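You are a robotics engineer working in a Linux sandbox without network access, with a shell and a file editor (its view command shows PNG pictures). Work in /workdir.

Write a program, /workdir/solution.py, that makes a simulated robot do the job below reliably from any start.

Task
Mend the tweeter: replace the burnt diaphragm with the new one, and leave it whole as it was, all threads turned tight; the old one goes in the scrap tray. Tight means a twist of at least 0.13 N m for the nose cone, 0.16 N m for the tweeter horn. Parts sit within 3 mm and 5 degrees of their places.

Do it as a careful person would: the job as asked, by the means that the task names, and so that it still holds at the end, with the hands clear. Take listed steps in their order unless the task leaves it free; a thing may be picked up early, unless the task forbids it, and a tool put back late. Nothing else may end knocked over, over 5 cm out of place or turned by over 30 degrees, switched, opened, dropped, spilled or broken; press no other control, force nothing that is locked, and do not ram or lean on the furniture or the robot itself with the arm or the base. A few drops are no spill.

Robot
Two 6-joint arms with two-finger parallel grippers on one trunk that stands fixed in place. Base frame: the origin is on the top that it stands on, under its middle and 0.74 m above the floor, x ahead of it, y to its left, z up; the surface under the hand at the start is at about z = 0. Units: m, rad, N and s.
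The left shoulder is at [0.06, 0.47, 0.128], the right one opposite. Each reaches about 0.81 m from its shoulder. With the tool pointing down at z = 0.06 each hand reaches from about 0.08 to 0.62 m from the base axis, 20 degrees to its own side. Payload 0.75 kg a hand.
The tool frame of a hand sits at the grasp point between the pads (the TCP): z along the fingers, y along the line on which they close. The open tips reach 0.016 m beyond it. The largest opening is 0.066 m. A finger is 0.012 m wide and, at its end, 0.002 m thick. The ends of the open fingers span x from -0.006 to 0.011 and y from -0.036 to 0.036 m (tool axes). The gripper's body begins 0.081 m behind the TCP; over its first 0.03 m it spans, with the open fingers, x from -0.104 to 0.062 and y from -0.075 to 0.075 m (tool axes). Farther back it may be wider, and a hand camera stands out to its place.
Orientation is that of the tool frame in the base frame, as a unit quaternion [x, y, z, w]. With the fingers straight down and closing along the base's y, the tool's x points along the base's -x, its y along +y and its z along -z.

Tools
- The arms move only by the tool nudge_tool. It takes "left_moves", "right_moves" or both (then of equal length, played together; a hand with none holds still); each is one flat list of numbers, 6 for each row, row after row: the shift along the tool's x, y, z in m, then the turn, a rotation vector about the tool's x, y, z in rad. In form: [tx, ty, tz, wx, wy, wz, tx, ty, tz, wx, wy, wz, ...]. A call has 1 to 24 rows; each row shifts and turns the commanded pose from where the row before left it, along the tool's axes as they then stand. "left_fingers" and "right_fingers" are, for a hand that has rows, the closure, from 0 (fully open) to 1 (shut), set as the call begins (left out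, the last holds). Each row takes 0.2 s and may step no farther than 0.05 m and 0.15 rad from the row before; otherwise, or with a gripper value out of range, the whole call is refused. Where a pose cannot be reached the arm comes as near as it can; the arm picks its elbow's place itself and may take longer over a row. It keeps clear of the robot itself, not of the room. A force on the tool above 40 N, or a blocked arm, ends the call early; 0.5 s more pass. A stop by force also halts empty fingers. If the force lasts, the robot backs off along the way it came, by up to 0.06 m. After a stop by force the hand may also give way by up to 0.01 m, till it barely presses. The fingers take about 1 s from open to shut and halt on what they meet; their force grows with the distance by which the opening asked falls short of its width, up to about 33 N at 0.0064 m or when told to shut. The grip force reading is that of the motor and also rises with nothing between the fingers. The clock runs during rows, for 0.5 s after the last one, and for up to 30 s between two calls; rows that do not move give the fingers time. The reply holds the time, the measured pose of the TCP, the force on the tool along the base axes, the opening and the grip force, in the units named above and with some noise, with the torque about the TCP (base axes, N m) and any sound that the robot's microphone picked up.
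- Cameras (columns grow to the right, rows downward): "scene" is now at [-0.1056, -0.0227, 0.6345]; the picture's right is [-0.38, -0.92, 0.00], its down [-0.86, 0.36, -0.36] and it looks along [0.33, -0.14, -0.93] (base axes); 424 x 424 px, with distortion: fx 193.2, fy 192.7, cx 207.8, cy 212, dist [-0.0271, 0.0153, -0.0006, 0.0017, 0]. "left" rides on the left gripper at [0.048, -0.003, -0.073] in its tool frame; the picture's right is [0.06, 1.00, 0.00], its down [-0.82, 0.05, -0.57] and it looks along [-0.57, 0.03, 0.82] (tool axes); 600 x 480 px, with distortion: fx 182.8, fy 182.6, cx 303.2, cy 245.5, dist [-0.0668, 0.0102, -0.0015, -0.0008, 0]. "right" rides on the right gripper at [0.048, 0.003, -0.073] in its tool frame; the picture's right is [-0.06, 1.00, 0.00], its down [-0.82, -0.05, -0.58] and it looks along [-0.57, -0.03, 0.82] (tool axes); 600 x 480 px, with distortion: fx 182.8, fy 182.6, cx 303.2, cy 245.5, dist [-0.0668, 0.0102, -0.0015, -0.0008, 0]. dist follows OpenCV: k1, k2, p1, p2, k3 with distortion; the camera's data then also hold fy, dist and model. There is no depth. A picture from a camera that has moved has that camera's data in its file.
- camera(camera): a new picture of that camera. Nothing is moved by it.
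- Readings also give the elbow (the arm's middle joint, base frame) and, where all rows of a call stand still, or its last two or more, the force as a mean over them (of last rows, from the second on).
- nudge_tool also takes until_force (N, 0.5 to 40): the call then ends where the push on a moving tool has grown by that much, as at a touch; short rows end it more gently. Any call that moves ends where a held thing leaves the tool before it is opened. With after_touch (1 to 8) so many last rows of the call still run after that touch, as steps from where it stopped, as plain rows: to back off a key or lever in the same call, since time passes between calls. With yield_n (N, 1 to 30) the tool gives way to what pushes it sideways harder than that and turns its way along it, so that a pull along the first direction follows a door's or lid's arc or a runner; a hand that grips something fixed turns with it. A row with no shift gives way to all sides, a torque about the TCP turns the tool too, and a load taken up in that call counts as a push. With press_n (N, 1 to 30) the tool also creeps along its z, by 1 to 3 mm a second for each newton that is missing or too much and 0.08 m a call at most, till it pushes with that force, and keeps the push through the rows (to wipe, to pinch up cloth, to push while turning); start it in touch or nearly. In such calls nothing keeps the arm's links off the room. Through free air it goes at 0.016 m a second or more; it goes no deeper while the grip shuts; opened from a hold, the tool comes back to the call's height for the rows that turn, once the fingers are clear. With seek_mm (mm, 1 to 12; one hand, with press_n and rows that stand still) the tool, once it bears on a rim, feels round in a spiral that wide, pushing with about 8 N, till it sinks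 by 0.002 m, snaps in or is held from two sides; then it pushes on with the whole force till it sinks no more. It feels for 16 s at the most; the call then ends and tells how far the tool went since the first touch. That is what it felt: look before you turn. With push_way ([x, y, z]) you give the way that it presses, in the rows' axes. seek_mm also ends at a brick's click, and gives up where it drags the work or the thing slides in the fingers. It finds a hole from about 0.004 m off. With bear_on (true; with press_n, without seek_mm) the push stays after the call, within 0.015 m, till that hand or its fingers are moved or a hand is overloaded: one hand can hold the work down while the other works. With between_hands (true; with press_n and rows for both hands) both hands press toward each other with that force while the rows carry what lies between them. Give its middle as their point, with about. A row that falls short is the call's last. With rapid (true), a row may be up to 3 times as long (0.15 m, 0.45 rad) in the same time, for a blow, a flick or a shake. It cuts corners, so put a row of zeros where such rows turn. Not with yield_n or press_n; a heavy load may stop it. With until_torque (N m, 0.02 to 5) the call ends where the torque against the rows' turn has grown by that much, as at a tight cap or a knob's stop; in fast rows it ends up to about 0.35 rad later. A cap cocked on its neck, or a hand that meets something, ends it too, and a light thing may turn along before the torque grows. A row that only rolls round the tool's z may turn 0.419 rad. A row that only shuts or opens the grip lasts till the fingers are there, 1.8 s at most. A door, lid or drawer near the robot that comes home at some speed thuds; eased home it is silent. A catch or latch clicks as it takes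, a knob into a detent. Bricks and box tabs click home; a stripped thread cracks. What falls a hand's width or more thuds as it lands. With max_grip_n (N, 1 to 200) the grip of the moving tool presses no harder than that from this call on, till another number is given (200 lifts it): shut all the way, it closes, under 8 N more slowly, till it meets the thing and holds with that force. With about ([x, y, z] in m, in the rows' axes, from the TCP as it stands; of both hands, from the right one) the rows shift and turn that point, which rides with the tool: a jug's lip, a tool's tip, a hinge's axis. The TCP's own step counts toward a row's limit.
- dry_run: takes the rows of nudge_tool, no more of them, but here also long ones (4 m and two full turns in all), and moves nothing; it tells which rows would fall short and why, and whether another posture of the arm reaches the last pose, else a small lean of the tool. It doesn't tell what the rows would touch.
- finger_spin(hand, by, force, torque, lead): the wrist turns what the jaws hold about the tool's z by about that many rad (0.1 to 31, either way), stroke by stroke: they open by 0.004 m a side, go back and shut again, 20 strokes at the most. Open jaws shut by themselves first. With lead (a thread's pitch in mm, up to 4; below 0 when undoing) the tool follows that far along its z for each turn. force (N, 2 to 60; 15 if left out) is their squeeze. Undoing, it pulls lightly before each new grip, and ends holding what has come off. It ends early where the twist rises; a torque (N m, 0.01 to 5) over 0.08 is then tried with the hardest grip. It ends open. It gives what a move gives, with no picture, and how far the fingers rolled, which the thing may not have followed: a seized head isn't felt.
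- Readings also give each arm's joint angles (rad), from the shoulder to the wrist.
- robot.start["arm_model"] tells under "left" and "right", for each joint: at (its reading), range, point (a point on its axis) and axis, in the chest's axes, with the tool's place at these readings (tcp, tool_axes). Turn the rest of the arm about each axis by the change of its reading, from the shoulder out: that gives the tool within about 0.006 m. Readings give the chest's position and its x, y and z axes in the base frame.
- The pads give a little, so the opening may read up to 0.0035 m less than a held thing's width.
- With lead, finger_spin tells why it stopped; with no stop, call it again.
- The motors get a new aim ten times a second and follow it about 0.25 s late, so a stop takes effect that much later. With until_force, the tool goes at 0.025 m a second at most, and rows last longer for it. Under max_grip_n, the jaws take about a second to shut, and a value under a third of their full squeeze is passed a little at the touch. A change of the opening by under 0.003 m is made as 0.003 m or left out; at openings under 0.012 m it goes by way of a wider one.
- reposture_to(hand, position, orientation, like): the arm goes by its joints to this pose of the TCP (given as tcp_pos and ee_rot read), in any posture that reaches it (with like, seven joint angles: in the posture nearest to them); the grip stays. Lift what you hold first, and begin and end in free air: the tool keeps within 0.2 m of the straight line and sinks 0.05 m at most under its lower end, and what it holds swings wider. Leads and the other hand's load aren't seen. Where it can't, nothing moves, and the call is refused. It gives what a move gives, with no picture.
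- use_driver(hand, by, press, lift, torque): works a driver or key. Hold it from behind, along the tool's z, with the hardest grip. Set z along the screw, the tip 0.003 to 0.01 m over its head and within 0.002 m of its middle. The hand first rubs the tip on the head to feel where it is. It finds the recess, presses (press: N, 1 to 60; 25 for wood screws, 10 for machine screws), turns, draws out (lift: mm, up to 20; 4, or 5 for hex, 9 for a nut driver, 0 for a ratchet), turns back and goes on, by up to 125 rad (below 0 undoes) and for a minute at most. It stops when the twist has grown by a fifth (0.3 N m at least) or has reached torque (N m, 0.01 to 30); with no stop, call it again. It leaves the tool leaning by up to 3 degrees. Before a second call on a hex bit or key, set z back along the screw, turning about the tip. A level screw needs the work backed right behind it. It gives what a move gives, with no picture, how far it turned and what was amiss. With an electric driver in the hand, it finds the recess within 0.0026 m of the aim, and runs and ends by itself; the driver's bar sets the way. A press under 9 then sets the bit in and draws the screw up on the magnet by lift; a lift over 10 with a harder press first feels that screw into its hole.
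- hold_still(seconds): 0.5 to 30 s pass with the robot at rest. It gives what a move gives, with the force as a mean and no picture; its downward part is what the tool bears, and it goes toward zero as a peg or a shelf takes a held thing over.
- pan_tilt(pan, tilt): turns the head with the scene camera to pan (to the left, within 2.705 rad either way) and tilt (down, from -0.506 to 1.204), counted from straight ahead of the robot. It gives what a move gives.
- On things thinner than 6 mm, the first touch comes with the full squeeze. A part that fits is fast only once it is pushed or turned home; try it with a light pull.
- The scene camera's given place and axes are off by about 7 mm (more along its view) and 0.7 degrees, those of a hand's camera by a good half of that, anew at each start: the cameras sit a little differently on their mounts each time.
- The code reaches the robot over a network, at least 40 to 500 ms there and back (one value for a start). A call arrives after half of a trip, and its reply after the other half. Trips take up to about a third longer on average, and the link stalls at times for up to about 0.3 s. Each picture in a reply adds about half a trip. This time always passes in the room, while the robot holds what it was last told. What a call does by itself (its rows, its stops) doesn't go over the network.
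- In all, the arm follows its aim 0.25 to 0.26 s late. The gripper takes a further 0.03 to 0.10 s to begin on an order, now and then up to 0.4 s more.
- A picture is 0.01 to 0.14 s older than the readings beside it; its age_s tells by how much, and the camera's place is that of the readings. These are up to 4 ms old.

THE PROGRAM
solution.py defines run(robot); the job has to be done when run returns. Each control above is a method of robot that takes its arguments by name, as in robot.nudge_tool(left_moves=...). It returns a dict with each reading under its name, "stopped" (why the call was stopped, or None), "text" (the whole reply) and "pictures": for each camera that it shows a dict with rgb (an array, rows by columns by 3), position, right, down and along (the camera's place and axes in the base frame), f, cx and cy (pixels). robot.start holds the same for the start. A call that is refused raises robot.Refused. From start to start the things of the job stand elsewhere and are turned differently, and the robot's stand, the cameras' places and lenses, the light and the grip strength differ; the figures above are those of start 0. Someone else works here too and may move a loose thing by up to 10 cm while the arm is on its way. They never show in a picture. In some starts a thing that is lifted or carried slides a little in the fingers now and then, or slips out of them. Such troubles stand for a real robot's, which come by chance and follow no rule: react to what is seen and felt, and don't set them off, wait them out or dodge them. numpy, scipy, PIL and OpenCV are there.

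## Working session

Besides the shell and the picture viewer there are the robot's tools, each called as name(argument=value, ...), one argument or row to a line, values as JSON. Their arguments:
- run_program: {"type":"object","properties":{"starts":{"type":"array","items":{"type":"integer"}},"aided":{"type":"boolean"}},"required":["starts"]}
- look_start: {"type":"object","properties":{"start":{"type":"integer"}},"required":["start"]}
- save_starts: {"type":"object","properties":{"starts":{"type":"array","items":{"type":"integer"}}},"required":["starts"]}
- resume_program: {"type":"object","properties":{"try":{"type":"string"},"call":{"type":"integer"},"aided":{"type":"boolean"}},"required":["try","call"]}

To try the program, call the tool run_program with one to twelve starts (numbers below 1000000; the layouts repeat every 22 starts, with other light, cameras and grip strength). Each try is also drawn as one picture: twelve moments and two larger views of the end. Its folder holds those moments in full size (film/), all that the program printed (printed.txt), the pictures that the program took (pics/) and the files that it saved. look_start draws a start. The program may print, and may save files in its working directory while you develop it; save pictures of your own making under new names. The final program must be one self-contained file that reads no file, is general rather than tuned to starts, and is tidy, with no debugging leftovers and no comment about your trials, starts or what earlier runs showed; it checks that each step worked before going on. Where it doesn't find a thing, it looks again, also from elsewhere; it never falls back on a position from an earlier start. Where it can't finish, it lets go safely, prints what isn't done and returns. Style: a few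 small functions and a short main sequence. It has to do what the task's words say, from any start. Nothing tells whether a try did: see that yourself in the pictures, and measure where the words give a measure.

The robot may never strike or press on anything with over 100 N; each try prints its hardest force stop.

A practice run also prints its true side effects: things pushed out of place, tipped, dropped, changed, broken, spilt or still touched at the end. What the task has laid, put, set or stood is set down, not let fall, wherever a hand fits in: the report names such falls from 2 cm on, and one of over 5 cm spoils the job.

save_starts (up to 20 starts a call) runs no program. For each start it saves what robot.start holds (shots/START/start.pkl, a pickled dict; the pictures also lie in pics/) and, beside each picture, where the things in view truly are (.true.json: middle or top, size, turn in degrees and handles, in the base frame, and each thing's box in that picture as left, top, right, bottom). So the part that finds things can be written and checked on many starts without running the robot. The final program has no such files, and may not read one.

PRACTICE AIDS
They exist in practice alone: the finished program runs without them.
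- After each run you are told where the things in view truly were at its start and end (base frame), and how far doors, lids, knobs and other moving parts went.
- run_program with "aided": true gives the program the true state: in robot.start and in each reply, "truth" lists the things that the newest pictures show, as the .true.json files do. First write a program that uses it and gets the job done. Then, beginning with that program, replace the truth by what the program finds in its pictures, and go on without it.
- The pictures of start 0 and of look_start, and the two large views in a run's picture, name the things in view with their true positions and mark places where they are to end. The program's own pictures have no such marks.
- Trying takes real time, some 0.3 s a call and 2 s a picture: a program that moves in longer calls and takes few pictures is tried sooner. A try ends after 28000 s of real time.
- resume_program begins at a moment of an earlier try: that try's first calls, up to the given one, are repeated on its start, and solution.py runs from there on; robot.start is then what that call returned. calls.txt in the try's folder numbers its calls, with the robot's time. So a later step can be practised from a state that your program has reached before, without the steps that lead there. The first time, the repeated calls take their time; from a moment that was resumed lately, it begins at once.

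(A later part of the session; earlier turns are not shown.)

```bash
cd /workdir; ls dev | head -100; wc -l dev/p1.py dev/p2.py dev/p3.py
```

```text
V.pkl
arm.py
arm2.py
b2.py
build.py
c1.py
c2.py
c3.py
c4.py
c5.py
c6.py
c7.py
c8.py
c9.py
core.py
e1.py
e10.py
e11.py
e12.py
e2.py
e22.py
e3.py
e30.py
e31.py
e4.py
e5.py
e6.py
e7.py
e8.py
e9.py
ev.py
f1.py
f2.py
f3.py
fl.sh
g1.py
g2.py
g3.py
h2.py
harness.py
k1.py
k2.py
k3.py
k4.py
k5.py
k6.py
k7.py
lib0.py
loose.pkl
mont.py
mv.py
off.py
old022
old024
old026
p1.py
p2.py
p3.py
r.py
s1.py
s2.py
sd.py
show.py
sl.py
sub.py
t1.py
t10.py
t11.py
t2.py
t3.py
t4.py
t5.py
t6.py
t7.py
t8.py
t9.py
tp.py
tr.py
v.py
vis0.py
x1.py
x2.py
zoom.py
  234 dev/p1.py
  289 dev/p2.py
  473 dev/p3.py
  996 total
```

```bash
cd /workdir; cat dev/p1.py
```

```text
"""Mend the tweeter: take it apart, scrap the burnt diaphragm, fit the new one and screw the rest back on."""
from collections import namedtuple
from contextlib import suppress
from functools import partial
from itertools import repeat

import cv2
import numpy as np
from scipy.spatial.transform import Rotation


class Trouble(Exception):
    """A step did not work."""


# ---- Poses (4 x 4 matrices)

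UP = np.array([0, 0, 1.])


def pose(turn, place):
    T = np.eye(4)
    T[:3, :3], T[:3, 3] = turn, place
    return T


def rot(vector):
    return Rotation.from_rotvec(vector).as_matrix()


def inv(T):
    return pose(T[:3, :3].T, -T[:3, :3].T @ T[:3, 3])


def apply(T, points):
    return np.asarray(points) @ T[:3, :3].T + T[:3, 3]


def moved(T, step):
    return pose(rot(step[3:]) @ T[:3, :3], T[:3, 3] + step[:3])


def gap(A, B):
    """The step that moves pose A to pose B."""
    return np.r_[(B - A)[:3, 3], Rotation.from_matrix(B[:3, :3] @ A[:3, :3].T).as_rotvec()]


def upright(place, yaw=0.):
    return pose(rot(yaw * UP), place)


def down(place, yaw=0.):
    """A tool pose with the fingers straight down."""
    return upright(place, yaw) @ np.diag([-1., 1, -1, 1])


def grid(centre, reach, step):
    x, y = np.meshgrid(*(np.arange(-r, r + step / 2, step) for r in reach * np.ones(2)))
    return centre + np.c_[x.ravel(), y.ravel(), np.zeros(x.size)]


# ---- Edge models. A model gives, for an eye at some place in the thing's frame, short pieces of
# edge (five points each) and for each the change of colour from inside to outside; ANY takes all.

ANY = np.zeros(3)
LIGHTER = np.ones(3) / 1.8
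BLUER = np.array([-1.2, 0, 1.2])
REDDER = np.array([1., -.5, -.5])
YELLOWER = np.array([1., 1, -2])


def pieces(points, count, change):
    along = np.r_[0, np.cumsum(np.linalg.norm(np.diff(points, axis=0), axis=1))]
    at = (np.arange(5 * count) + .5) / (5 * count) * along[-1]
    edges = np.stack([np.interp(at, along, c) for c in np.transpose(points)], -1)
    return edges.reshape(count, 5, 3), np.tile(change, (count, 1))


def joined(*sets):
    return tuple(np.vstack(s) for s in zip(*sets))


def circle(radius, z):
    a = np.linspace(0, 2 * np.pi, 91)
    return np.c_[radius * np.cos(a), radius * np.sin(a), np.full(91, z)]


def ring(radius, z, count, change):
    return pieces(circle(radius, z), count, change)


def oblong(a, b, z, count, change):
    corners = np.array([[a, b, z], [-a, b, z], [-a, -b, z], [a, -b, z], [a, b, z]])
    return joined(*(pieces(corners[i:i + 2], count, change) for i in range(4)))


def outline(profile, eye, count, change):
    """The silhouette of a convex turned body whose profile is a list of (radius, height)."""
    points = np.vstack([circle(*p) for p in profile])
    rays = Rotation.align_vectors([-UP], [points.mean(0) - eye])[0].apply(points - eye)
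    hull = cv2.convexHull(np.float32(rays[:, :2] / -rays[:, 2:]), returnPoints=False).ravel()
    return pieces(points[np.r_[hull, hull[0]]], count, change)


def tweeter_model(eye):
    edges, change = oblong(.08, .0625, .0125, 12, ANY)
    hidden = np.zeros(len(edges), bool)
    for radius, z in [(.046, z) for z in (.02, .03, .04)] + [(.031, z) for z in np.arange(.045, .1, .009)]:
        sight = edges[:, 2] + (eye - edges[:, 2]) * (z - .0125) / (eye[2] - .0125)
        hidden |= np.linalg.norm(sight[:, :2], axis=1) < radius
    rim, shade = joined(ring(.0426, .034, 36, LIGHTER), ring(.04, .0358, 36, -LIGHTER))
    seen = rim[:, 2, :2] @ eye[:2] < .00213
    return joined((edges[~hidden], change[~hidden]), (rim[seen], shade[seen]))


def far_tweeter_model(eye):
    edges, change = ring(.041, .036, 24, -(LIGHTER + BLUER) / 4)
    near = edges[:, 2, :2] @ eye[:2] > -.004
    return joined(ring(.023, .094, 24, LIGHTER / 6), (edges[near], change[near]))


def far_diaphragm_model(eye):
    return ring(.021, .02, 20, -BLUER / 3)


def tray_model(eye):
    return oblong(.0635, .0485, .028, 7, -REDDER)


def finger_model(width):
    y, z = width / 2, .0155
    near, far, corner = np.array([[.0079, y + .0002, z], [-.0019, y + .0002, z], [.0079, y + .0016, z]])
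    edges, change = joined(pieces(corner + np.outer([.03, .0015], [.204, .421, -1]), 6, LIGHTER / 2),
                           pieces(near + np.outer([.15, .85], far - near), 3, LIGHTER / 2),
                           pieces(far + np.outer([.0016, .04], [-.3535, .094, -1]), 8, LIGHTER / 2))
    return joined((edges, change), ((edges * [1, -1, 1])[:, ::-1], change))


# ---- Seeing

def strength(step, change):
    """How well, from 0 up, the colour steps across some edges match the expected changes."""
    light = step.mean(-1)
    either = 5 * np.hypot(light, 1.5 * np.linalg.norm(step - light[..., None], axis=-1))
    return np.where(change.any(-1), np.maximum((step * change).sum(-1), 0), either)


def normals(uv):
    along = uv[..., -1, :] - uv[..., 0, :]
    return along[..., ::-1] * [-1, 1] / (np.linalg.norm(along, axis=-1, keepdims=True) + 1e-9)


class Picture:
    def __init__(self, data):
        self.data = data
        self.image = cv2.GaussianBlur(np.sqrt(np.float32(data['rgb']) + 4), (0, 0), .7)
        axes = Rotation.from_matrix(np.transpose([data['right'], data['down'], data['along']]))
        self.camera = pose(axes.as_matrix(), data['position'])
        self.clear = np.zeros(self.image.shape[:2], np.uint8)
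        self.clear[4:-4, 4:-4] = 1

    def project(self, points):
        d, points = self.data, apply(inv(self.camera), points)
        depth = np.maximum(points[..., 2], 1e-3)
        x, y = points[..., 0] / depth, points[..., 1] / depth
        k1, k2, p1, p2, k3 = d['dist']
        r = np.minimum(x * x + y * y, 9)
        return np.stack([d['f'] * (x * k + 2 * p1 * x * y + p2 * (r + 2 * x * x)) + d['cx'],
                         d['fy'] * (y * k + p1 * (r + 2 * y * y) + 2 * p2 * x * y) + d['cy']], -1)

    def sample(self, uv, image=None):
        image = self.image if image is None else image
        flat = np.float32(uv).reshape(len(uv), -1, 2)
        return cv2.remap(image, flat, None, cv2.INTER_CUBIC).reshape(uv.shape[:-1] + image.shape[2:])

    def hide(self, uv, margin=5):
        hull = cv2.convexHull(np.int32(uv))
        cv2.fillConvexPoly(self.clear, hull, 0)
        cv2.polylines(self.clear, [hull], True, 0, 2 * margin)

    def nearest_edges(self, uv, change, reach):
        """For each piece: the best edge within reach (pixels) across it, its normal and its strength."""
        normal, across = normals(uv), np.arange(-reach - 1, reach + 1.01, .5)
        profile = self.sample(uv[:, :, None] + across[:, None] * normal[:, None, None]).mean(1)
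        s, across = strength(profile[:, 2:] - profile[:, :-2], change[:, None]), across[2:-2]
        before, here, after = s[:, :-2], s[:, 1:-1], s[:, 2:]
        peaks = here * (here >= after) * (here > before)
        best = np.arange(len(s)), np.argmax(peaks * np.exp(-(across / reach) ** 2), 1)
        shift = .25 * (before - after) / np.minimum(before - 2 * here + after, -1e-6)
        offset = np.where(peaks > 0, across + shift, 0)[best]
        return uv[:, 2] + offset[:, None] * normal, normal, np.minimum(peaks[best], 1)

    def fit(self, model, T, spread, pivot=None, reaches=(6, 4, 2, 2)):
        """Move a thing from pose T till its edges lie on the picture's. Spread is the likely shift and turn
        along the axes of the pivot pose. Gives the new pose and the share of its edges that match."""
        pivot = T if pivot is None else pivot
        edges, change = model(apply(inv(T), self.camera[:3, 3]))
        seen = self.sample(self.project(apply(T, edges[:, 2])), self.clear) > 0
        if seen.mean() < .25:
            return T, 0.
        edges, change, x, spread = edges[seen], change[seen], np.zeros(6), np.array(spread)

        def placed(x):
            return pivot @ pose(rot(x[3:]), x[:3]) @ inv(pivot) @ T

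        for reach in reaches:
            uv = self.project(apply(placed(x), edges))
            found, normal, weight = self.nearest_edges(uv, change, reach)
            miss = ((uv[:, 2] - found) * normal).sum(1)
            slope = np.transpose([((self.project(apply(placed(x + d), edges[:, 2])) - uv[:, 2]) * normal).sum(1)
                                  for d in 1e-6 * np.eye(6)]) / 1e-6
            for _ in range(4):
                k = (weight / .4) ** 2 / (1 + (miss / max(.4, reach / 4)) ** 2)
                dx = -np.linalg.solve(slope.T * k @ slope + np.diag(spread ** -2), slope.T @ (k * miss) + x / spread ** 2)
                x, miss = x + dx, miss + slope @ dx
        return placed(x), (weight * np.exp(-(miss / .8) ** 2)).sum() / max(seen.sum(), .6 * len(seen))

    def search(self, model, places, turns=(np.eye(3),), count=4, apart=.008):
        """The poses, among these places and turns, at which a thing matches best."""
        scores = np.zeros((len(turns), len(places)))
        for score, turn in zip(scores, turns):
            edges, change = model(apply(inv(pose(turn, places.mean(0))), self.camera[:3, 3]))
            for some in np.array_split(np.arange(len(places)), len(places) // 2000 + 1):
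                uv = self.project(edges[:, 1::2] @ turn.T + places[some, None, None])
                middle, normal = uv.mean(-2), normals(uv)
                step = (self.sample(middle + normal) - self.sample(middle - normal)) / 2
                score[some] = np.mean(np.tanh(strength(step, change)) * self.sample(middle, self.clear), 1)
        best = []
        for _ in range(count):
            turn, i = np.unravel_index(np.argmax(scores), scores.shape)
            best.append(pose(turns[turn], places[i]))
            scores[:, np.linalg.norm(places - places[i], axis=1) < apart] = -1
        return best
```

```bash
cd /workdir; cat dev/p2.py
```

```text
# ---- The parts

def horn_model(eye):
    return joined(ring(.0275, .054, 28, ANY), ring(.0244, .054, 20, LIGHTER), ring(.0125, .017, 12, ANY))


def fallen_horn_model(eye):
    """The horn from any side, with the origin in its middle."""
    edges = outline([(.028, -.027), (.028, .027)], eye, 40, ANY)
    return joined(edges, ring(.024, np.sign(eye[2]) * .027, 20, ANY)) if abs(eye[2]) > .045 else edges


def cone_model(eye):
    return outline([(.01, 0), (.01, .017), (.0094, .021), (.0078, .0255), (.0053, .029), (.0025, .0312)], eye, 24, ANY)


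def bush_model(eye):
    return joined(outline([(.008, 0), (.008, .011)], eye, 20, -YELLOWER), ring(.0035, .011, 10, LIGHTER))


def burnt_model(eye):
    return outline([(.02, 0), (.02, .014)], eye, 32, LIGHTER)


def new_model(eye):
    return joined(ring(.0196, .0135, 24, -BLUER), ring(.01565, .0144, 24, BLUER), ring(.0083, .0142, 16, -BLUER))


# seat: height of its foot on the tweeter; hold: the TCP's height over its foot; squeeze: grip force;
# pitch, turns, twist: its thread and what counts as tight.
Part = namedtuple('Part', 'name model radius height seat hold squeeze pitch turns twist', defaults=(0, 0, 0))
HORN = Part('horn', horn_model, .028, .054, .04, .042, 200, .0015, 3, .16)
CONE = Part('nose cone', cone_model, .01, .032, .066, .0175, 200, .001, 4, .13)
BUSH = Part('bush', bush_model, .008, .011, .055, .0185, 200)
BURNT = Part('burnt diaphragm', burnt_model, .02, .015, .04, .022, 25)
NEW = Part('new diaphragm', new_model, .02, .015, .04, .022, 25)

BOARD_TOP, COLLAR_TOP, STUD_TOP, CONE_TOP, TRAY_FLOOR = .0155, .046, .074, .098, .004
TRAVEL = .13
ROLL = 2.85
ASIDES = np.array([[0, 0, 0], [0, 0, .06], [0, 0, .12], [0, .04, .04], [0, -.04, .04]])
YAWS = [rot(i * np.pi / 18 * UP) for i in range(18)]
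ATTITUDES = [yaw @ rot([0, np.pi / 2, 0]) for yaw in YAWS] + [yaw @ rot([0, a, 0]) for yaw in YAWS[::2] for a in (-1.1, -.7, .2, .7, 1.1)]


def best(fits):
    return max(fits, key=lambda fit: fit[1])


def heading(T):
    return np.arctan2(-T[0, 1], T[1, 1])


def flat(place, z=0.):
    return np.r_[place[:2], z]


def opening_for(part):
    return max(2 * part.radius + .016, .044)


# ---- An arm

class Arm:
    """An arm, with what its camera has told it: how it hangs, where the tweeter is and how a part sits in the hand."""

    def __init__(self, robot, side):
        self.robot, self.side = robot, side
        self.joints = robot.start['arm_model'][side]
        self.shoulder = flat(self.joints['point'][0])
        self.sag, self.lean, self.tip = 0., np.zeros(3), 0.
        self.tweeter = self.part = self.grasp = self.left_at = self.room = None
        self.mounted = False
        self.take(robot.start)
        self.aim = self.read
        self.mount = inv(self.read) @ Picture(robot.start['pictures'][side]).camera

    def take(self, reply):
        def own(name):
            return reply[f'{self.side}_{name}']
        self.read = pose(Rotation.from_quat(own('ee_rot')).as_matrix(), own('tcp_pos'))
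        self.width, self.angles, self.stopped = own('gripper_width'), own('joint angles'), reply['stopped']
        self.push, self.twist = own('contact_force')[2], own('wrist_torque')[2]
        if self.stopped or 'out of reach' in reply['text']:
            self.aim = self.read

    def polar(self, place):
        x, y, _ = place - self.shoulder
        return np.hypot(x, y), np.arctan2(y, x)

    def within(self, place, near, far):
        """The nearest place at such a distance from the shoulder."""
        r = self.polar(place)[0]
        return place + flat(place - self.shoulder) * (np.clip(r, near, far) / r - 1)

    def swing(self, place):
        return rot(self.polar(place)[1] * UP)

    def error(self, T):
        """The step from a pose as the motors read it to the true one."""
        return np.r_[self.sag * UP, self.swing(T[:3, 3]) @ self.lean]

    @property
    def tool(self):
        return moved(self.read, self.error(self.read))

    @property
    def at(self):
        return self.tool[:3, 3]

    @property
    def foot(self):
        """Where the foot of the held part is, or the TCP of an empty hand."""
        return (self.tool @ self.grasp)[:3, 3] if self.part else self.at

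    def over(self, z):
        return flat(self.tweeter[:3, 3], z)

    def facing(self, place):
        """A yaw that turns the hand's long side away from the trunk or the arm's base, whichever is nearer."""
        x, y, _ = min(flat(place), flat(place) - self.shoulder, key=np.linalg.norm)
        return np.arctan2(y, x)

    def goal(self, place, yaw=None):
        """The tool pose, pointing down unless it is tipped, that brings the foot to this place."""
        T = down(place, heading(self.tool) if yaw is None else yaw) @ pose(rot([0, -self.tip, 0]), 0)
        return T @ upright(-self.grasp[:3, 3]) if self.part else T

    def call(self, tool, **arguments):
        try:
            self.take(tool(**arguments))
        except self.robot.Refused as refusal:
            self.aim = self.read
            raise Trouble(refusal) from None
        if self.part and (self.width < 2 * self.part.radius - .008 or 'left the tool' in str(self.stopped)):
            self.left_at, self.part = self.foot, None
            raise Trouble('it has slipped out of the fingers')
        if self.stopped and 'torque' not in self.stopped:
            raise Trouble(self.stopped)

    def play(self, poses, opening=None, **options):
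        if opening is not None:
            options[self.side + '_fingers'] = float(np.clip(1 - opening / .066, 0, 1))
        for first in range(0, len(poses), 24):
            rows = []
            for T in poses[first:first + 24]:
                rows += gap(np.eye(4), inv(self.aim) @ T).tolist()
                self.aim = T
            self.call(self.robot.nudge_tool, **{self.side + '_moves': rows}, **options)
            if self.stopped:
                return

    def line(self, *goals):
        poses = [self.aim]
        for goal in goals:
            start = poses[-1]
            step = gap(start, moved(goal, -self.error(goal)))
            count = int(max(np.linalg.norm(step[:3]) / .03, np.linalg.norm(step[3:]) / .14)) + 1
            poses += [moved(start, step * (i + 1) / count) for i in range(count)]
        return poses[1:]

    def arc(self, start, end):
        """Places that lead round the shoulder: far enough out to spare the elbow, and in front of the leaflet."""
        count = int(abs(self.polar(start)[1] - self.polar(end)[1]) / .25)
        for r, a in np.linspace(self.polar(start), self.polar(end), count + 2) if count else []:
            r = max(min(r, .17 / max(np.cos(a), .01)), .23)
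            yield self.shoulder + [r * np.cos(a), r * np.sin(a), min(start[2], end[2])]

    def travel(self, place, opening=None):
        """Go up, across and down to a place that has room for the arm to sag. The wrist unwinds on the way."""
        if self.tip:
            self.tip_to(0.)
        start, end = (self.within(flat(p, max(p[2], TRAVEL)), .23, 1) for p in (self.foot, place))
        places = [*self.arc(start, end), end, place]
        yaw = self.joints['axis'][0][2] * (self.angles[0] - self.angles[6])
        halfway = self.goal((start + places[0]) / 2, (yaw + self.facing(places[0])) / 2)
        self.play(self.line(self.goal(start), halfway, *(self.goal(p, self.facing(p)) for p in places)), opening)
        self.settle(place, tries=1)
        if np.linalg.norm(self.foot - place) > .03:
            raise Trouble(f'the {self.side} hand does not get where it has to go')

    def tip_to(self, angle):
        """Rise and tip the fingers outward. This goes by the joints, as the wrist passes through its straight posture."""
        high = flat(self.foot, .16)
        self.play(self.line(self.goal(high)))
        self.tip = angle
        self.aim = self.line(self.goal(high, self.facing(high)))[-1]
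        self.call(self.robot.reposture_to, hand=self.side, position=self.aim[:3, 3].tolist(),
                  orientation=Rotation.from_matrix(self.aim[:3, :3]).as_quat().tolist(), like=list(self.angles))

    def viewpoints(self, guesses, height):
        """Go over one guessed place after another, as near as is easy, and each time a little differently."""
        for aside, place in zip(ASIDES, guesses):
            self.travel(self.within(flat(place, height), .23, .5) + self.swing(place) @ aside)
            yield place

    def settle(self, place, within=.0008, tries=3):
        """Shake the joints out of their friction at a place, and count what remains as part of the command."""
        for _ in range(tries):
            poses = self.line(self.goal(place))
            shake = [.0005 * (12 - k) * np.r_[np.cos(a), np.sin(a), .7 * np.cos(a + 2.3), 0, 0, 0]
                     for k, a in enumerate(np.arange(12) * np.pi / 2)]
            self.play(poses + [moved(poses[-1], step) for step in shake] + poses[-1:])
            self.aim = self.read
            if np.linalg.norm((self.foot - place) * [1, 1, .6]) < within and np.linalg.norm(self.tool[:2, 2]) < .012:
                break

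    def jacobian(self):
        T, axes, points = np.eye(4), [], []
        for j in (0, 1, 3, 4, 5, 6):
            axes.append(T[:3, :3] @ self.joints['axis'][j])
            points.append(apply(T, self.joints['point'][j]))
            turn = rot(axes[-1] * (self.angles[j] - self.joints['at'][j]))
            T = pose(turn, points[-1] - turn @ points[-1]) @ T
        return np.hstack([np.cross(axes, apply(T, self.joints['tcp']) - points), axes]).T

    def glide(self, place):
        """A short, straight move: each joint is first led by as much as its friction holds it back."""
        J, step = self.jacobian(), gap(self.tool, self.goal(place))
        turn, lead = np.linalg.solve(J, step), np.linalg.solve(J, gap(self.read, self.aim))
        needed = np.sign(turn) * np.maximum([.004, .012, .008, .003, .003, 0], lead * np.sign(turn))
        start = moved(self.read, J @ (lead + np.minimum(abs(turn) / .003, 1) * (needed - lead)))
        count = int(np.linalg.norm(step[:3]) / .004) + 1
        self.play([moved(start, step * i / count) for i in range(count + 1)])

    def stir(self, place, wiggle=0.):
        """Press toward a place in shrinking circles, so that a hole finds its pin."""
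        end = self.line(self.goal(place))[-1]
        steps = [np.r_[.007 * (1 - k / 30) * np.r_[np.cos(a), np.sin(a)], .003 * np.cos(a * 5 / 3), 0, 0, wiggle * np.sin(a * 5 / 4)]
                 for k, a in enumerate(np.arange(21) * .4 * np.pi)]
        self.play([moved(end, step) for step in steps] + [end])

    def roll(self, to, pitch=0., step=.4, **options):
        """Turn the last joint to an angle, following a thread of this pitch."""
        by = to - self.angles[6]
        angles = np.linspace(0, by, int(abs(by) / step) + 2)[1:]
        self.play([self.aim @ upright(pitch * a / (2 * np.pi) * UP, a) for a in angles], **options)

    def grip(self, part, foot):
        """Shut the fingers on a part that stands at this place. Tells whether they hold it."""
        self.play([self.aim], 0, max_grip_n=part.squeeze)
        if not -.005 < self.width - 2 * part.radius < .002:
            return False
        self.part, self.grasp = part, inv(self.tool) @ upright(foot)
        self.grasp[1, 3] = 0
        return True

    def open(self, part):
        if self.part:
            self.left_at, self.part = self.foot, None
        self.play([self.aim] * 4, opening_for(part))

    def picture(self, fingers=False):
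        pic = Picture(self.robot.camera(camera=self.side)['pictures'][self.side])
        pic.camera = self.tool @ self.mount
        for uv in [] if fingers else np.split(pic.project(apply(self.tool, finger_model(self.width)[0][:, 2])), 2):
            pic.hide(np.vstack([uv, 9 * uv[0] - 8 * uv[5], 9 * uv[-1] - 8 * uv[9]]))
        if self.part:
            body = np.vstack([circle(self.part.radius, z) for z in (0, self.part.height)])
            pic.hide(pic.project(apply(self.tool @ self.grasp, body)))
        return pic

    def fit_mount(self):
        """Find how the camera sits on the hand from the outline of the fingers."""
        pic, tool = self.picture(fingers=True), self.tool
        pivot = pose(tool[:3, :3], pic.camera[:3, 3])
        seen, share = best(pic.fit(lambda eye: finger_model(self.width), tool @ upright([x, 0, z]), [.008] * 3 + [.006] * 3,
                                   pivot, (12, 6, 3, 2, 2)) for x in (-.005, 0, .005) for z in (-.005, 0, .005))
        if share > .6:
            self.mount, self.mounted = inv(seen) @ pic.camera, True

    def look(self, reach=0.):
        """Measure the hand against the tweeter, which may be so far from where it was. Gives the picture, or None."""
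        pic = self.picture()
        seen, share = pic.fit(tweeter_model, self.tweeter, [.002] * 3 + [.012] * 3, self.tool)
        turns = YAWS if reach else [rot(a * UP) @ self.tweeter[:3, :3] for a in np.linspace(-.45, .45, 7)]
        guesses = pic.search(tweeter_model, grid(self.over(0), reach or .016, .004), turns, 12)
        anew = best(pic.fit(tweeter_model, T, [.02] * 3 + [.1] * 3, self.tool, (10, 6, 4, 3, 2, 2)) for T in guesses)
        if anew[1] > max(.55, share + .05):
            seen = anew[0]
        elif share < (.55 if reach else .42):
            return None
        hand = inv(seen) @ self.tool
        self.tweeter = upright(flat(self.at), heading(self.read) - heading(hand)) @ upright(-flat(hand[:3, 3]))
        error = gap(self.read, self.tweeter @ hand)
        self.sag, self.lean = error[2], self.swing(self.at).T @ error[3:]
        pic.camera = self.tool @ self.mount
        return pic
```

```bash
cd /workdir; cat dev/p3.py
```

```text
# ---- Finding things

def head_pictures(robot):
    for pan, tilt in (-.25, 1.15), (.3, 1.1), (-.7, 1.):
        robot.pan_tilt(pan=pan, tilt=tilt)
        yield Picture(robot.camera(camera='scene')['pictures']['scene'])


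def sightings(arm, model, turns=YAWS[:1]):
    """The likeliest place of a thing within the arm's reach as the head sees it, from one direction after another."""
    places = grid([.15, 0, 0], [.16, .44], .004)
    places = places[abs(np.linalg.norm(places - arm.shoulder, axis=1) - .35) < .21]
    while True:
        for pic in head_pictures(arm.robot):
            yield pic.search(model, places, turns, 1)[0][:3, 3]


def free_spots(arm, count):
    """Places on the bare table top, well clear of everything and of each other."""
    places = np.stack(np.broadcast_arrays(*np.mgrid[0:.65:.004, -.75:.1:.004], 0.), -1)
    for pic in head_pictures(arm.robot):
        reach, way = (np.linalg.norm(places - p, axis=-1) for p in (arm.shoulder, [.2, 0, 0]))
        usable = (reach > .25) & (reach < .48) & (way > .25) & (places[..., 0] > .2)
        shade = cv2.GaussianBlur(np.log(pic.sample(pic.project(places)).clip(1)), (0, 0), 1)
        hue = np.diff(shade)
        bare = np.linalg.norm(hue - np.median(hue[usable], 0), axis=-1) < .1
        bare &= np.hypot(*np.gradient(shade.mean(-1))) < .04
        room = .004 * cv2.distanceTransform(np.uint8(bare), cv2.DIST_L2, 5)
        merit = np.minimum(room, .14) - way / 5 + np.minimum(places[..., 1] + .5, 0)
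        good, spots = usable & (room > .085), []
        while good.any() and len(spots) < count:
            spots.append(places[good][np.argmax(merit[good])])
            good &= np.linalg.norm(places - spots[-1], axis=-1) > .08
        if len(spots) == count:
            return spots
    raise Trouble('there is no room to lay the parts down')


def find_tweeter(arm, guesses):
    """Bring the hand over the tweeter, which is near one of these places, and measure both."""
    for place in arm.viewpoints(guesses, .19):
        arm.tweeter = upright(flat(place))
        if not arm.mounted:
            arm.fit_mount()
        if arm.mounted and (arm.look(.06) or arm.look(.14)):
            arm.settle(flat(arm.foot, .16), tries=1)
            if arm.look():
                return
    raise Trouble('the tweeter is not to be seen')


def approach(arm, z, angle=None, opening=None):
    """Go over the tweeter, with the wrist at an angle if one is given, and find it anew if it has been moved."""
    for _ in range(3):
        arm.travel(arm.over(z), opening)
        if angle:
            arm.roll(angle)
        pic = arm.look()
        if pic:
            return pic
        find_tweeter(arm, repeat(arm.over(0)))
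    raise Trouble('the tweeter is not to be seen from close by')


def see_glint(pic, places):
    """The place at which the polished cone shows the white glint on its tip, or None."""
    uv = pic.project(places[:, None] + np.vstack([.031 * UP] + [circle(r, .031)[::5] for r in (.009, .016, .023)]))
    white = pic.sample(uv, np.float32(np.log(pic.image) @ [-1, 0, 2]))
    score = (white[:, 0] - white[:, 1:].max(1)) * pic.sample(uv[:, 0], pic.clear)
    return places[np.argmax(score)] if score.max() > .25 else None


def fit_part(pic, part, guesses, spread, least):
    T, share = best(pic.fit(part.model, T, spread, T @ upright(part.height * UP), (4, 3, 2, 2)) for T in guesses)
    return apply(T, part.height / 2 * UP) - part.height / 2 * UP if share > least else None


def see_part(pic, part, near, reach, least=.45):
    """Where the foot of a loose part stands near this place, or None."""
    places = grid(near, reach, .002)
    if part is CONE:
        return see_glint(pic, places)
    tilt, height = .2 if part is NEW else .01, .0001 if part is BUSH else .005
    return fit_part(pic, part, pic.search(part.model, places), [.005, .005, height, tilt, tilt, .001], least)


def see_rise(arm, pic, part):
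    """How far above its seat a part lies on the tweeter, or None if it is not seen there."""
    play, tilt = .002 if part is HORN else 0, .1 if part in (HORN, NEW) else .02
    guesses = (pic.search(part.model, grid(arm.over(part.seat + rise), 4 * play, .002))[0] for rise in (0, .003, .006))
    place = fit_part(pic, part, guesses, [play + .0007, play + .0007, .005, tilt, tilt, .001], .53) if pic else None
    return None if place is None else place[2] - part.seat


def boldness(pic, T):
    """The share of a fallen horn's edges that show more boldly than wood grain or a shadow."""
    edges, change = fallen_horn_model(apply(inv(T), pic.camera[:3, 3]))
    uv = pic.project(apply(T, edges))
    return np.mean(pic.nearest_edges(uv, change, 1)[2] * pic.sample(uv[:, 2], pic.clear))


def see_fallen(pic, near, reach):
    """The poses that a fallen horn's middle may have within reach of this place, the likeliest first."""
    pic.image /= 2
    tiles = [grid(tile, .018, .004) for tile in grid(near, reach - .02, .04)]
    guesses = [T for tile in tiles for T in pic.search(fallen_horn_model, tile, ATTITUDES, 3)]
    fits = [pic.fit(fallen_horn_model, T, [.008] * 3 + [.3, .3, .001], None, (6, 4, 3, 2, 2))[0] for T in guesses]
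    return sorted((T for T in fits if boldness(pic, T) > .7), key=lambda T: -boldness(pic, T))


def mouth_of(pic, T):
    """The direction of a fallen horn's mouth: up, or if it lies flat, toward the knurled end."""
    axis = T[:3, 2] * np.sign(T[2, 2])
    if axis[2] > .4:
        return axis
    back = np.cross(np.cross(axis, pic.camera[:3, 3] - T[:3, 3]), axis)
    arc = Rotation.from_rotvec(np.outer(np.linspace(-.9, .9, 70), axis)).apply(.028 * back / np.linalg.norm(back))
    skin = pic.sample(pic.project(T[:3, 3] + arc + np.linspace(-.023, .023, 24)[:, None, None] * axis))
    rough = np.median(abs(np.diff(np.log(skin.mean(-1)), 2)), axis=1)
    return axis * np.sign(rough[16:].mean() - rough[:8].mean())


# ---- Steps

def rim_of(part):
    """The height at which the part's bore goes over the collar or the stud."""
    return COLLAR_TOP if part is HORN else STUD_TOP


def clear_of(part):
    """The height that the part's foot must keep over the tweeter."""
    return CONE_TOP if part is HORN else STUD_TOP


def grip_on_tweeter(arm, part, rise=0.):
    """With the open fingers round a part of the tweeter, centre them and shut them."""
    for _ in range(3):
        arm.look()
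        place = arm.over(part.seat + rise + part.hold)
        if np.linalg.norm(arm.at - place) > .0015:
            arm.settle(place, .0012, 2)
        if arm.grip(part, arm.over(part.seat + rise)):
            return
        arm.open(part)
    raise Trouble('the fingers do not get hold of it')


def comes_up(arm):
    """Whether the held part follows a light pull; if not, the hand gives in again."""
    arm.look()
    z, read = arm.foot[2], arm.read[2, 3]
    for _ in range(2):
        arm.glide(arm.over(z + .007))
        arm.look()
        if arm.foot[2] > z + .0022:
            return True
        if arm.read[2, 3] > read + .002:
            break
    arm.glide(arm.over(z - .001))
    return False


def regrip(arm, part, angle, turns):
    """Take the part anew, with the wrist at this angle and the part so many turns from its seat."""
    arm.open(part)
    arm.roll(angle)
    grip_on_tweeter(arm, part, np.clip(turns, 0, part.turns) * part.pitch)


def unscrew(arm, part, turns):
    """Undo the held part, which is so many turns from its seat, till it follows a pull."""
    for stroke in range(12):
        if turns > part.turns - .2 and comes_up(arm):
            return
        if stroke:
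            regrip(arm, part, ROLL, turns)
        turns += ROLL / np.pi
        arm.roll(-ROLL, part.pitch, until_torque=.2 if turns > part.turns else 1)
    raise Trouble('it does not come off')


def take_off(arm, part, rise=0.):
    """Take the top part off the tweeter and hold it clear."""
    top = max(part.seat + part.height + rise, STUD_TOP)
    approach(arm, max(top + .045, TRAVEL), part.pitch and ROLL, opening_for(part))
    if rise and not part.pitch:  # A grip from the side sets a disc level that has jammed aslant.
        arm.roll(arm.angles[6] - np.pi / 2)
    arm.settle(arm.over(top + .024))
    arm.look()
    arm.glide(arm.over(part.seat + rise + part.hold))
    grip_on_tweeter(arm, part, rise)
    if part.pitch:
        unscrew(arm, part, rise / part.pitch)
    for _ in range(8):
        if arm.foot[2] > clear_of(part) + .008:
            arm.look()
            return arm.roll(arm.angles[0])
        arm.glide(arm.over(arm.foot[2] + .012))
    raise Trouble('it sticks')


def set_down(arm, place):
    """Lower the held part at a place till it is felt to stand, and leave it. Gives where it stands."""
    part = arm.part
    arm.settle(place + .014 * UP, .0015, 2)
    for _ in range(15):
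        arm.glide(flat(place, arm.foot[2] - .0025))
        if arm.push > 5.5 or arm.foot[2] < place[2] - .008:
            break
    arm.open(part)
    arm.glide(flat(arm.at, arm.left_at[2] + part.height + .03))
    return arm.left_at


def park(arm, spot):
    arm.travel(spot + .04 * UP)
    return set_down(arm, spot)


def grip_loose(arm, part, place):
    """Shut the fingers on a part at this place; on a small one from two sides, to centre it. Tells whether they hold it."""
    for turn in [-np.sign(arm.angles[6]) * np.pi / 2] * (part in (CONE, BUSH)) + [0]:
        if np.linalg.norm(arm.at - place - part.hold * UP) > .0015:
            arm.settle(place + part.hold * UP, .0012, 2)
        if not arm.grip(part, place):
            return False
        if turn:
            place = flat(arm.foot, place[2])
            arm.open(part)
            arm.roll(arm.angles[6] + turn)
    return True


def close_in(arm, part, near):
    """Look for a loose part round this place, then from right over it and from close by. Gives its place, or None."""
    pic, high = arm.picture(), (part.height + .08) * UP
    place = see_part(pic, part, near, .03)
    if place is None:
        place = see_part(pic, part, near, .14)
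    if place is not None and np.linalg.norm(place + high - arm.at) > .025:
        arm.travel(place + high)
        place = see_part(arm.picture(), part, place, .03)
    if place is not None:
        arm.settle(place + (part.height + .026) * UP)
        return place if part is CONE else see_part(arm.picture(), part, place, .008, .3)


def pick_up(arm, part, guesses):
    """Take a loose part that stands at or near one of these places."""
    arm.open(part)
    for near in arm.viewpoints(guesses, part.height + .08):
        place = close_in(arm, part, near)
        if place is not None:
            arm.glide(place + part.hold * UP)
            if grip_loose(arm, part, place):
                return arm.glide(arm.foot + .02 * UP)
            arm.open(part)
    raise Trouble('it could not be picked up')


def scrap(arm):
    """Lay the held part in the middle of the tray."""
    for place in arm.viewpoints(sightings(arm, tray_model, YAWS), .1):
        pic = arm.picture()
        guesses = pic.search(tray_model, grid(flat(place), .12, .005), YAWS)
        T, share = best(pic.fit(tray_model, T, [.01, .01, .003, .03, .03, .2], None, (10, 6, 4, 2, 2)) for T in guesses)
        if share > .35:
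            arm.settle(flat(T[:3, 3], .06), tries=1)
            return set_down(arm, flat(T[:3, 3], TRAY_FLOOR))
    raise Trouble('the scrap tray is not to be seen')


def board_corner(arm):
    """The corner of the tweeter's board that both arms reach best."""
    corners = apply(arm.tweeter, [[x, y, BOARD_TOP] for x in (-.066, .066) for y in (-.048, .048)])
    return min(corners, key=lambda p: (np.linalg.norm(p[:2]) < .11, np.linalg.norm(abs(p) + abs(arm.shoulder) * [-1, 1, 0])))


def lay_on_board(arm):
    arm.travel(board_corner(arm) + .05 * UP)
    arm.look()
    return flat(set_down(arm, board_corner(arm)), BOARD_TOP)


def enter(arm, part):
    """Get the held part's bore over the stud or the collar."""
    rim = rim_of(part)
    arm.settle(arm.over(clear_of(part) + .005))
    arm.look()
    if part is HORN:
        arm.glide(arm.over(.075))
        arm.glide(arm.over(rim + .005))
        arm.look()
    for aside in [0, 0, 0], [.002, 0, 0], [-.002, 0, 0], [0, .002, 0], [0, -.002, 0]:
        arm.stir(arm.over(rim - .004) + aside)
        arm.look()
        if arm.foot[2] < rim - .0015 or part is HORN:
            return
        arm.settle(arm.over(rim + .004), tries=1)
        arm.look()
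    raise Trouble('it does not go on')


def slide_home(arm, part):
    """Let the held part down the stud and wiggle it into its seat."""
    for _ in range(5):
        if arm.foot[2] > part.seat + .011:
            arm.glide(flat(arm.foot, max(part.seat + .008, arm.foot[2] - .014)))
    arm.stir(flat(arm.foot, part.seat + .002), .1)
    arm.stir(flat(arm.foot, part.seat - .003), .1)


def run_down(arm, part):
    """Screw the part down till it meets its seat, at last in short, slow strokes.
    Gives the twist that the wrist reads while the thread runs free."""
    turns, free = part.turns, []
    for _ in range(part.turns + 9):
        start, near = arm.angles[6], turns < .5
        arm.roll(start + 1.8 if near else ROLL, part.pitch, .08 if near else .4, until_torque=.1)
        turns -= (arm.angles[6] - start) / (2 * np.pi)
        if arm.stopped and near and free:
            return np.median(free)
        if not arm.stopped:
            free.append(arm.twist)
        regrip(arm, part, -1 if turns < .5 else -ROLL, turns)
    raise Trouble('it does not run down its thread')


def tighten(arm, part, free):
    """Turn the part on in small steps till it bears well more than the twist that counts as tight."""
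    for _ in range(4):
        regrip(arm, part, arm.angles[0], 0)
        for _ in range(9 if part is CONE else 5):
            arm.roll(arm.angles[6] + .1)
            if arm.twist > free + part.twist + .06:
                return
    raise Trouble('it does not get tight')


def put_on(arm):
    """Put the held part on the tweeter, make it fast and see that it sits."""
    part = arm.part
    approach(arm, clear_of(part) + .025, part.pitch and -ROLL)
    enter(arm, part)
    if part.pitch:
        tighten(arm, part, run_down(arm, part))
    else:
        slide_home(arm, part)
    arm.open(part)
    arm.glide(arm.over(max(part.seat + part.height, STUD_TOP) + .03))
    rise = see_rise(arm, arm.look(), part)
    if part is not BUSH and rise and rise > .0027:
        raise Trouble('it does not sit on its seat')


def let_go(arm, part, spot):
    """Free the hand: a held part stays on the tweeter if it is on it, else it is stood at the spot."""
    if arm.part and (arm.foot[2] > rim_of(part) + .002 or np.linalg.norm(flat(arm.foot) - arm.over(0)) > .01):
        park(arm, spot)
    else:
        arm.open(part)
        arm.travel(flat(arm.at, max(arm.at[2], TRAVEL)))


def find_fallen(arm, near):
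    """The pose of a fallen horn near this place on which two views agree, or None."""
    earlier = []
    for place in arm.viewpoints(repeat(near), .15):
        poses = see_fallen(arm.picture(), flat(place, .034), .16)
        for T in poses:
            if any(np.linalg.norm((T - other)[:3, 3]) < .01 and abs(T[:3, 2] @ other[:3, 2]) > .95 for other in earlier):
                return T
        earlier += poses


def face_fallen(arm, T):
    """Close in on a fallen horn and turn the hand's long side to its mouth. Gives its middle and its mouth."""
    arm.travel(T[:3, 3] + .1 * UP)
    for height in .1, .07, .07:
        arm.settle(T[:3, 3] + height * UP, .002, 2)
        pic = arm.picture()
        T = (see_fallen(pic, T[:3, 3], .02) + [T])[0]
        mouth = mouth_of(pic, T)
        if mouth[2] > .97:
            break
        angle = arm.angles[6] + heading(arm.tool) - np.arctan2(mouth[1], mouth[0])
        arm.roll(np.clip((angle + np.pi) % (2 * np.pi) - np.pi, -3, 3))
    return T[:3, 3], mouth


def stand_up(arm, near):
    """Find the horn, which has dropped near this place, and stand it on its foot if it lies. Gives where it stands."""
    T = find_fallen(arm, near)
    if T is None:
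        return near
    middle, mouth = face_fallen(arm, T)
    foot, tilt = middle - HORN.height / 2 * mouth, np.arccos(mouth[2])
    if mouth[2] > .97:
        return foot
    arm.glide(middle + flat(.012 * mouth, .004))
    if not arm.grip(HORN, foot):
        raise Trouble('the fingers do not get hold of it')
    arm.glide(arm.foot + .03 * UP)
    arm.travel(flat(arm.room, TRAVEL))
    if tilt > .55:
        arm.tip_to(1.1)
    return flat(set_down(arm, flat(arm.room, HORN.radius * np.sin(abs(tilt - arm.tip)))))


def take_again(arm, part):
    """Find a part that has left the hand, on the tweeter or near where it left, and take it."""
    x, y, z = apply(inv(arm.tweeter), arm.left_at)
    if np.hypot(x, y) < .03:
        rise = see_rise(arm, approach(arm, max(part.seat + part.height + .04, TRAVEL)), part)
        if rise is not None or z < rim_of(part):
            return take_off(arm, part, max(rise or 0, 0))
    place = flat(arm.left_at, BOARD_TOP * (abs(x) < .08 and abs(y) < .0625))
    pick_up(arm, part, repeat(stand_up(arm, place) if part is HORN else place))


def move(arm, part, take, put, spot):
    """Take a part and put it; after a mishap, free the hand and begin again. Gives what the putting gives."""
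    arm.left_at = None
    for _ in range(4):
        try:
            (take if arm.left_at is None else take_again)(arm, part)
            return put(arm)
        except Trouble as trouble:
            print(f'Trouble with the {part.name}: {trouble}.')
            let_go(arm, part, spot)
    raise Trouble(f'the {part.name} could not be dealt with')


def rest(arm):
    arm.travel(arm.shoulder * [0, .9, 0] + [.3, 0, .26], .066)


def mend(left, right):
    """Do the steps of the job one by one, pausing after each."""
    rest(left)
    rest(right)
    spots = dict(zip((HORN, CONE, BUSH), free_spots(right, 3)))
    right.room = min(spots.values(), key=lambda spot: abs(right.polar(spot)[0] - .4))
    find_tweeter(right, sightings(right, far_tweeter_model))
    for part, spot in spots.items():
        spots[part] = move(right, part, take_off, partial(park, spot=spot), spot)
        yield
    move(right, BURNT, take_off, scrap, board_corner(right))
    yield
    rest(right)
    find_tweeter(left, repeat(right.over(0)))
    guesses = (place + .006 * UP for place in sightings(left, far_diaphragm_model))
    spots[NEW] = move(left, NEW, partial(pick_up, guesses=guesses), lay_on_board, board_corner(left))
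    rest(left)
    for part in NEW, BUSH, CONE, HORN:
        move(right, part, partial(pick_up, guesses=repeat(spots[part])), put_on, spots[part])
        yield


def run(robot):
    left, right = Arm(robot, 'left'), Arm(robot, 'right')
    to_do = [f'take off the {p.name}' for p in (HORN, CONE, BUSH)] + ['scrap the burnt diaphragm']
    to_do += [f'fit the {p.name}' for p in (NEW, BUSH, CONE, HORN)]
    try:
        for _ in mend(left, right):
            to_do.pop(0)
    except (Trouble, robot.Refused) as trouble:
        print(f'Stopped: {trouble}.')
    print('Not done: ' + ', '.join(to_do) + '.' if to_do else 'The tweeter is mended.')
    for arm in left, right:
        with suppress(Trouble, robot.Refused):
            rest(arm)
```

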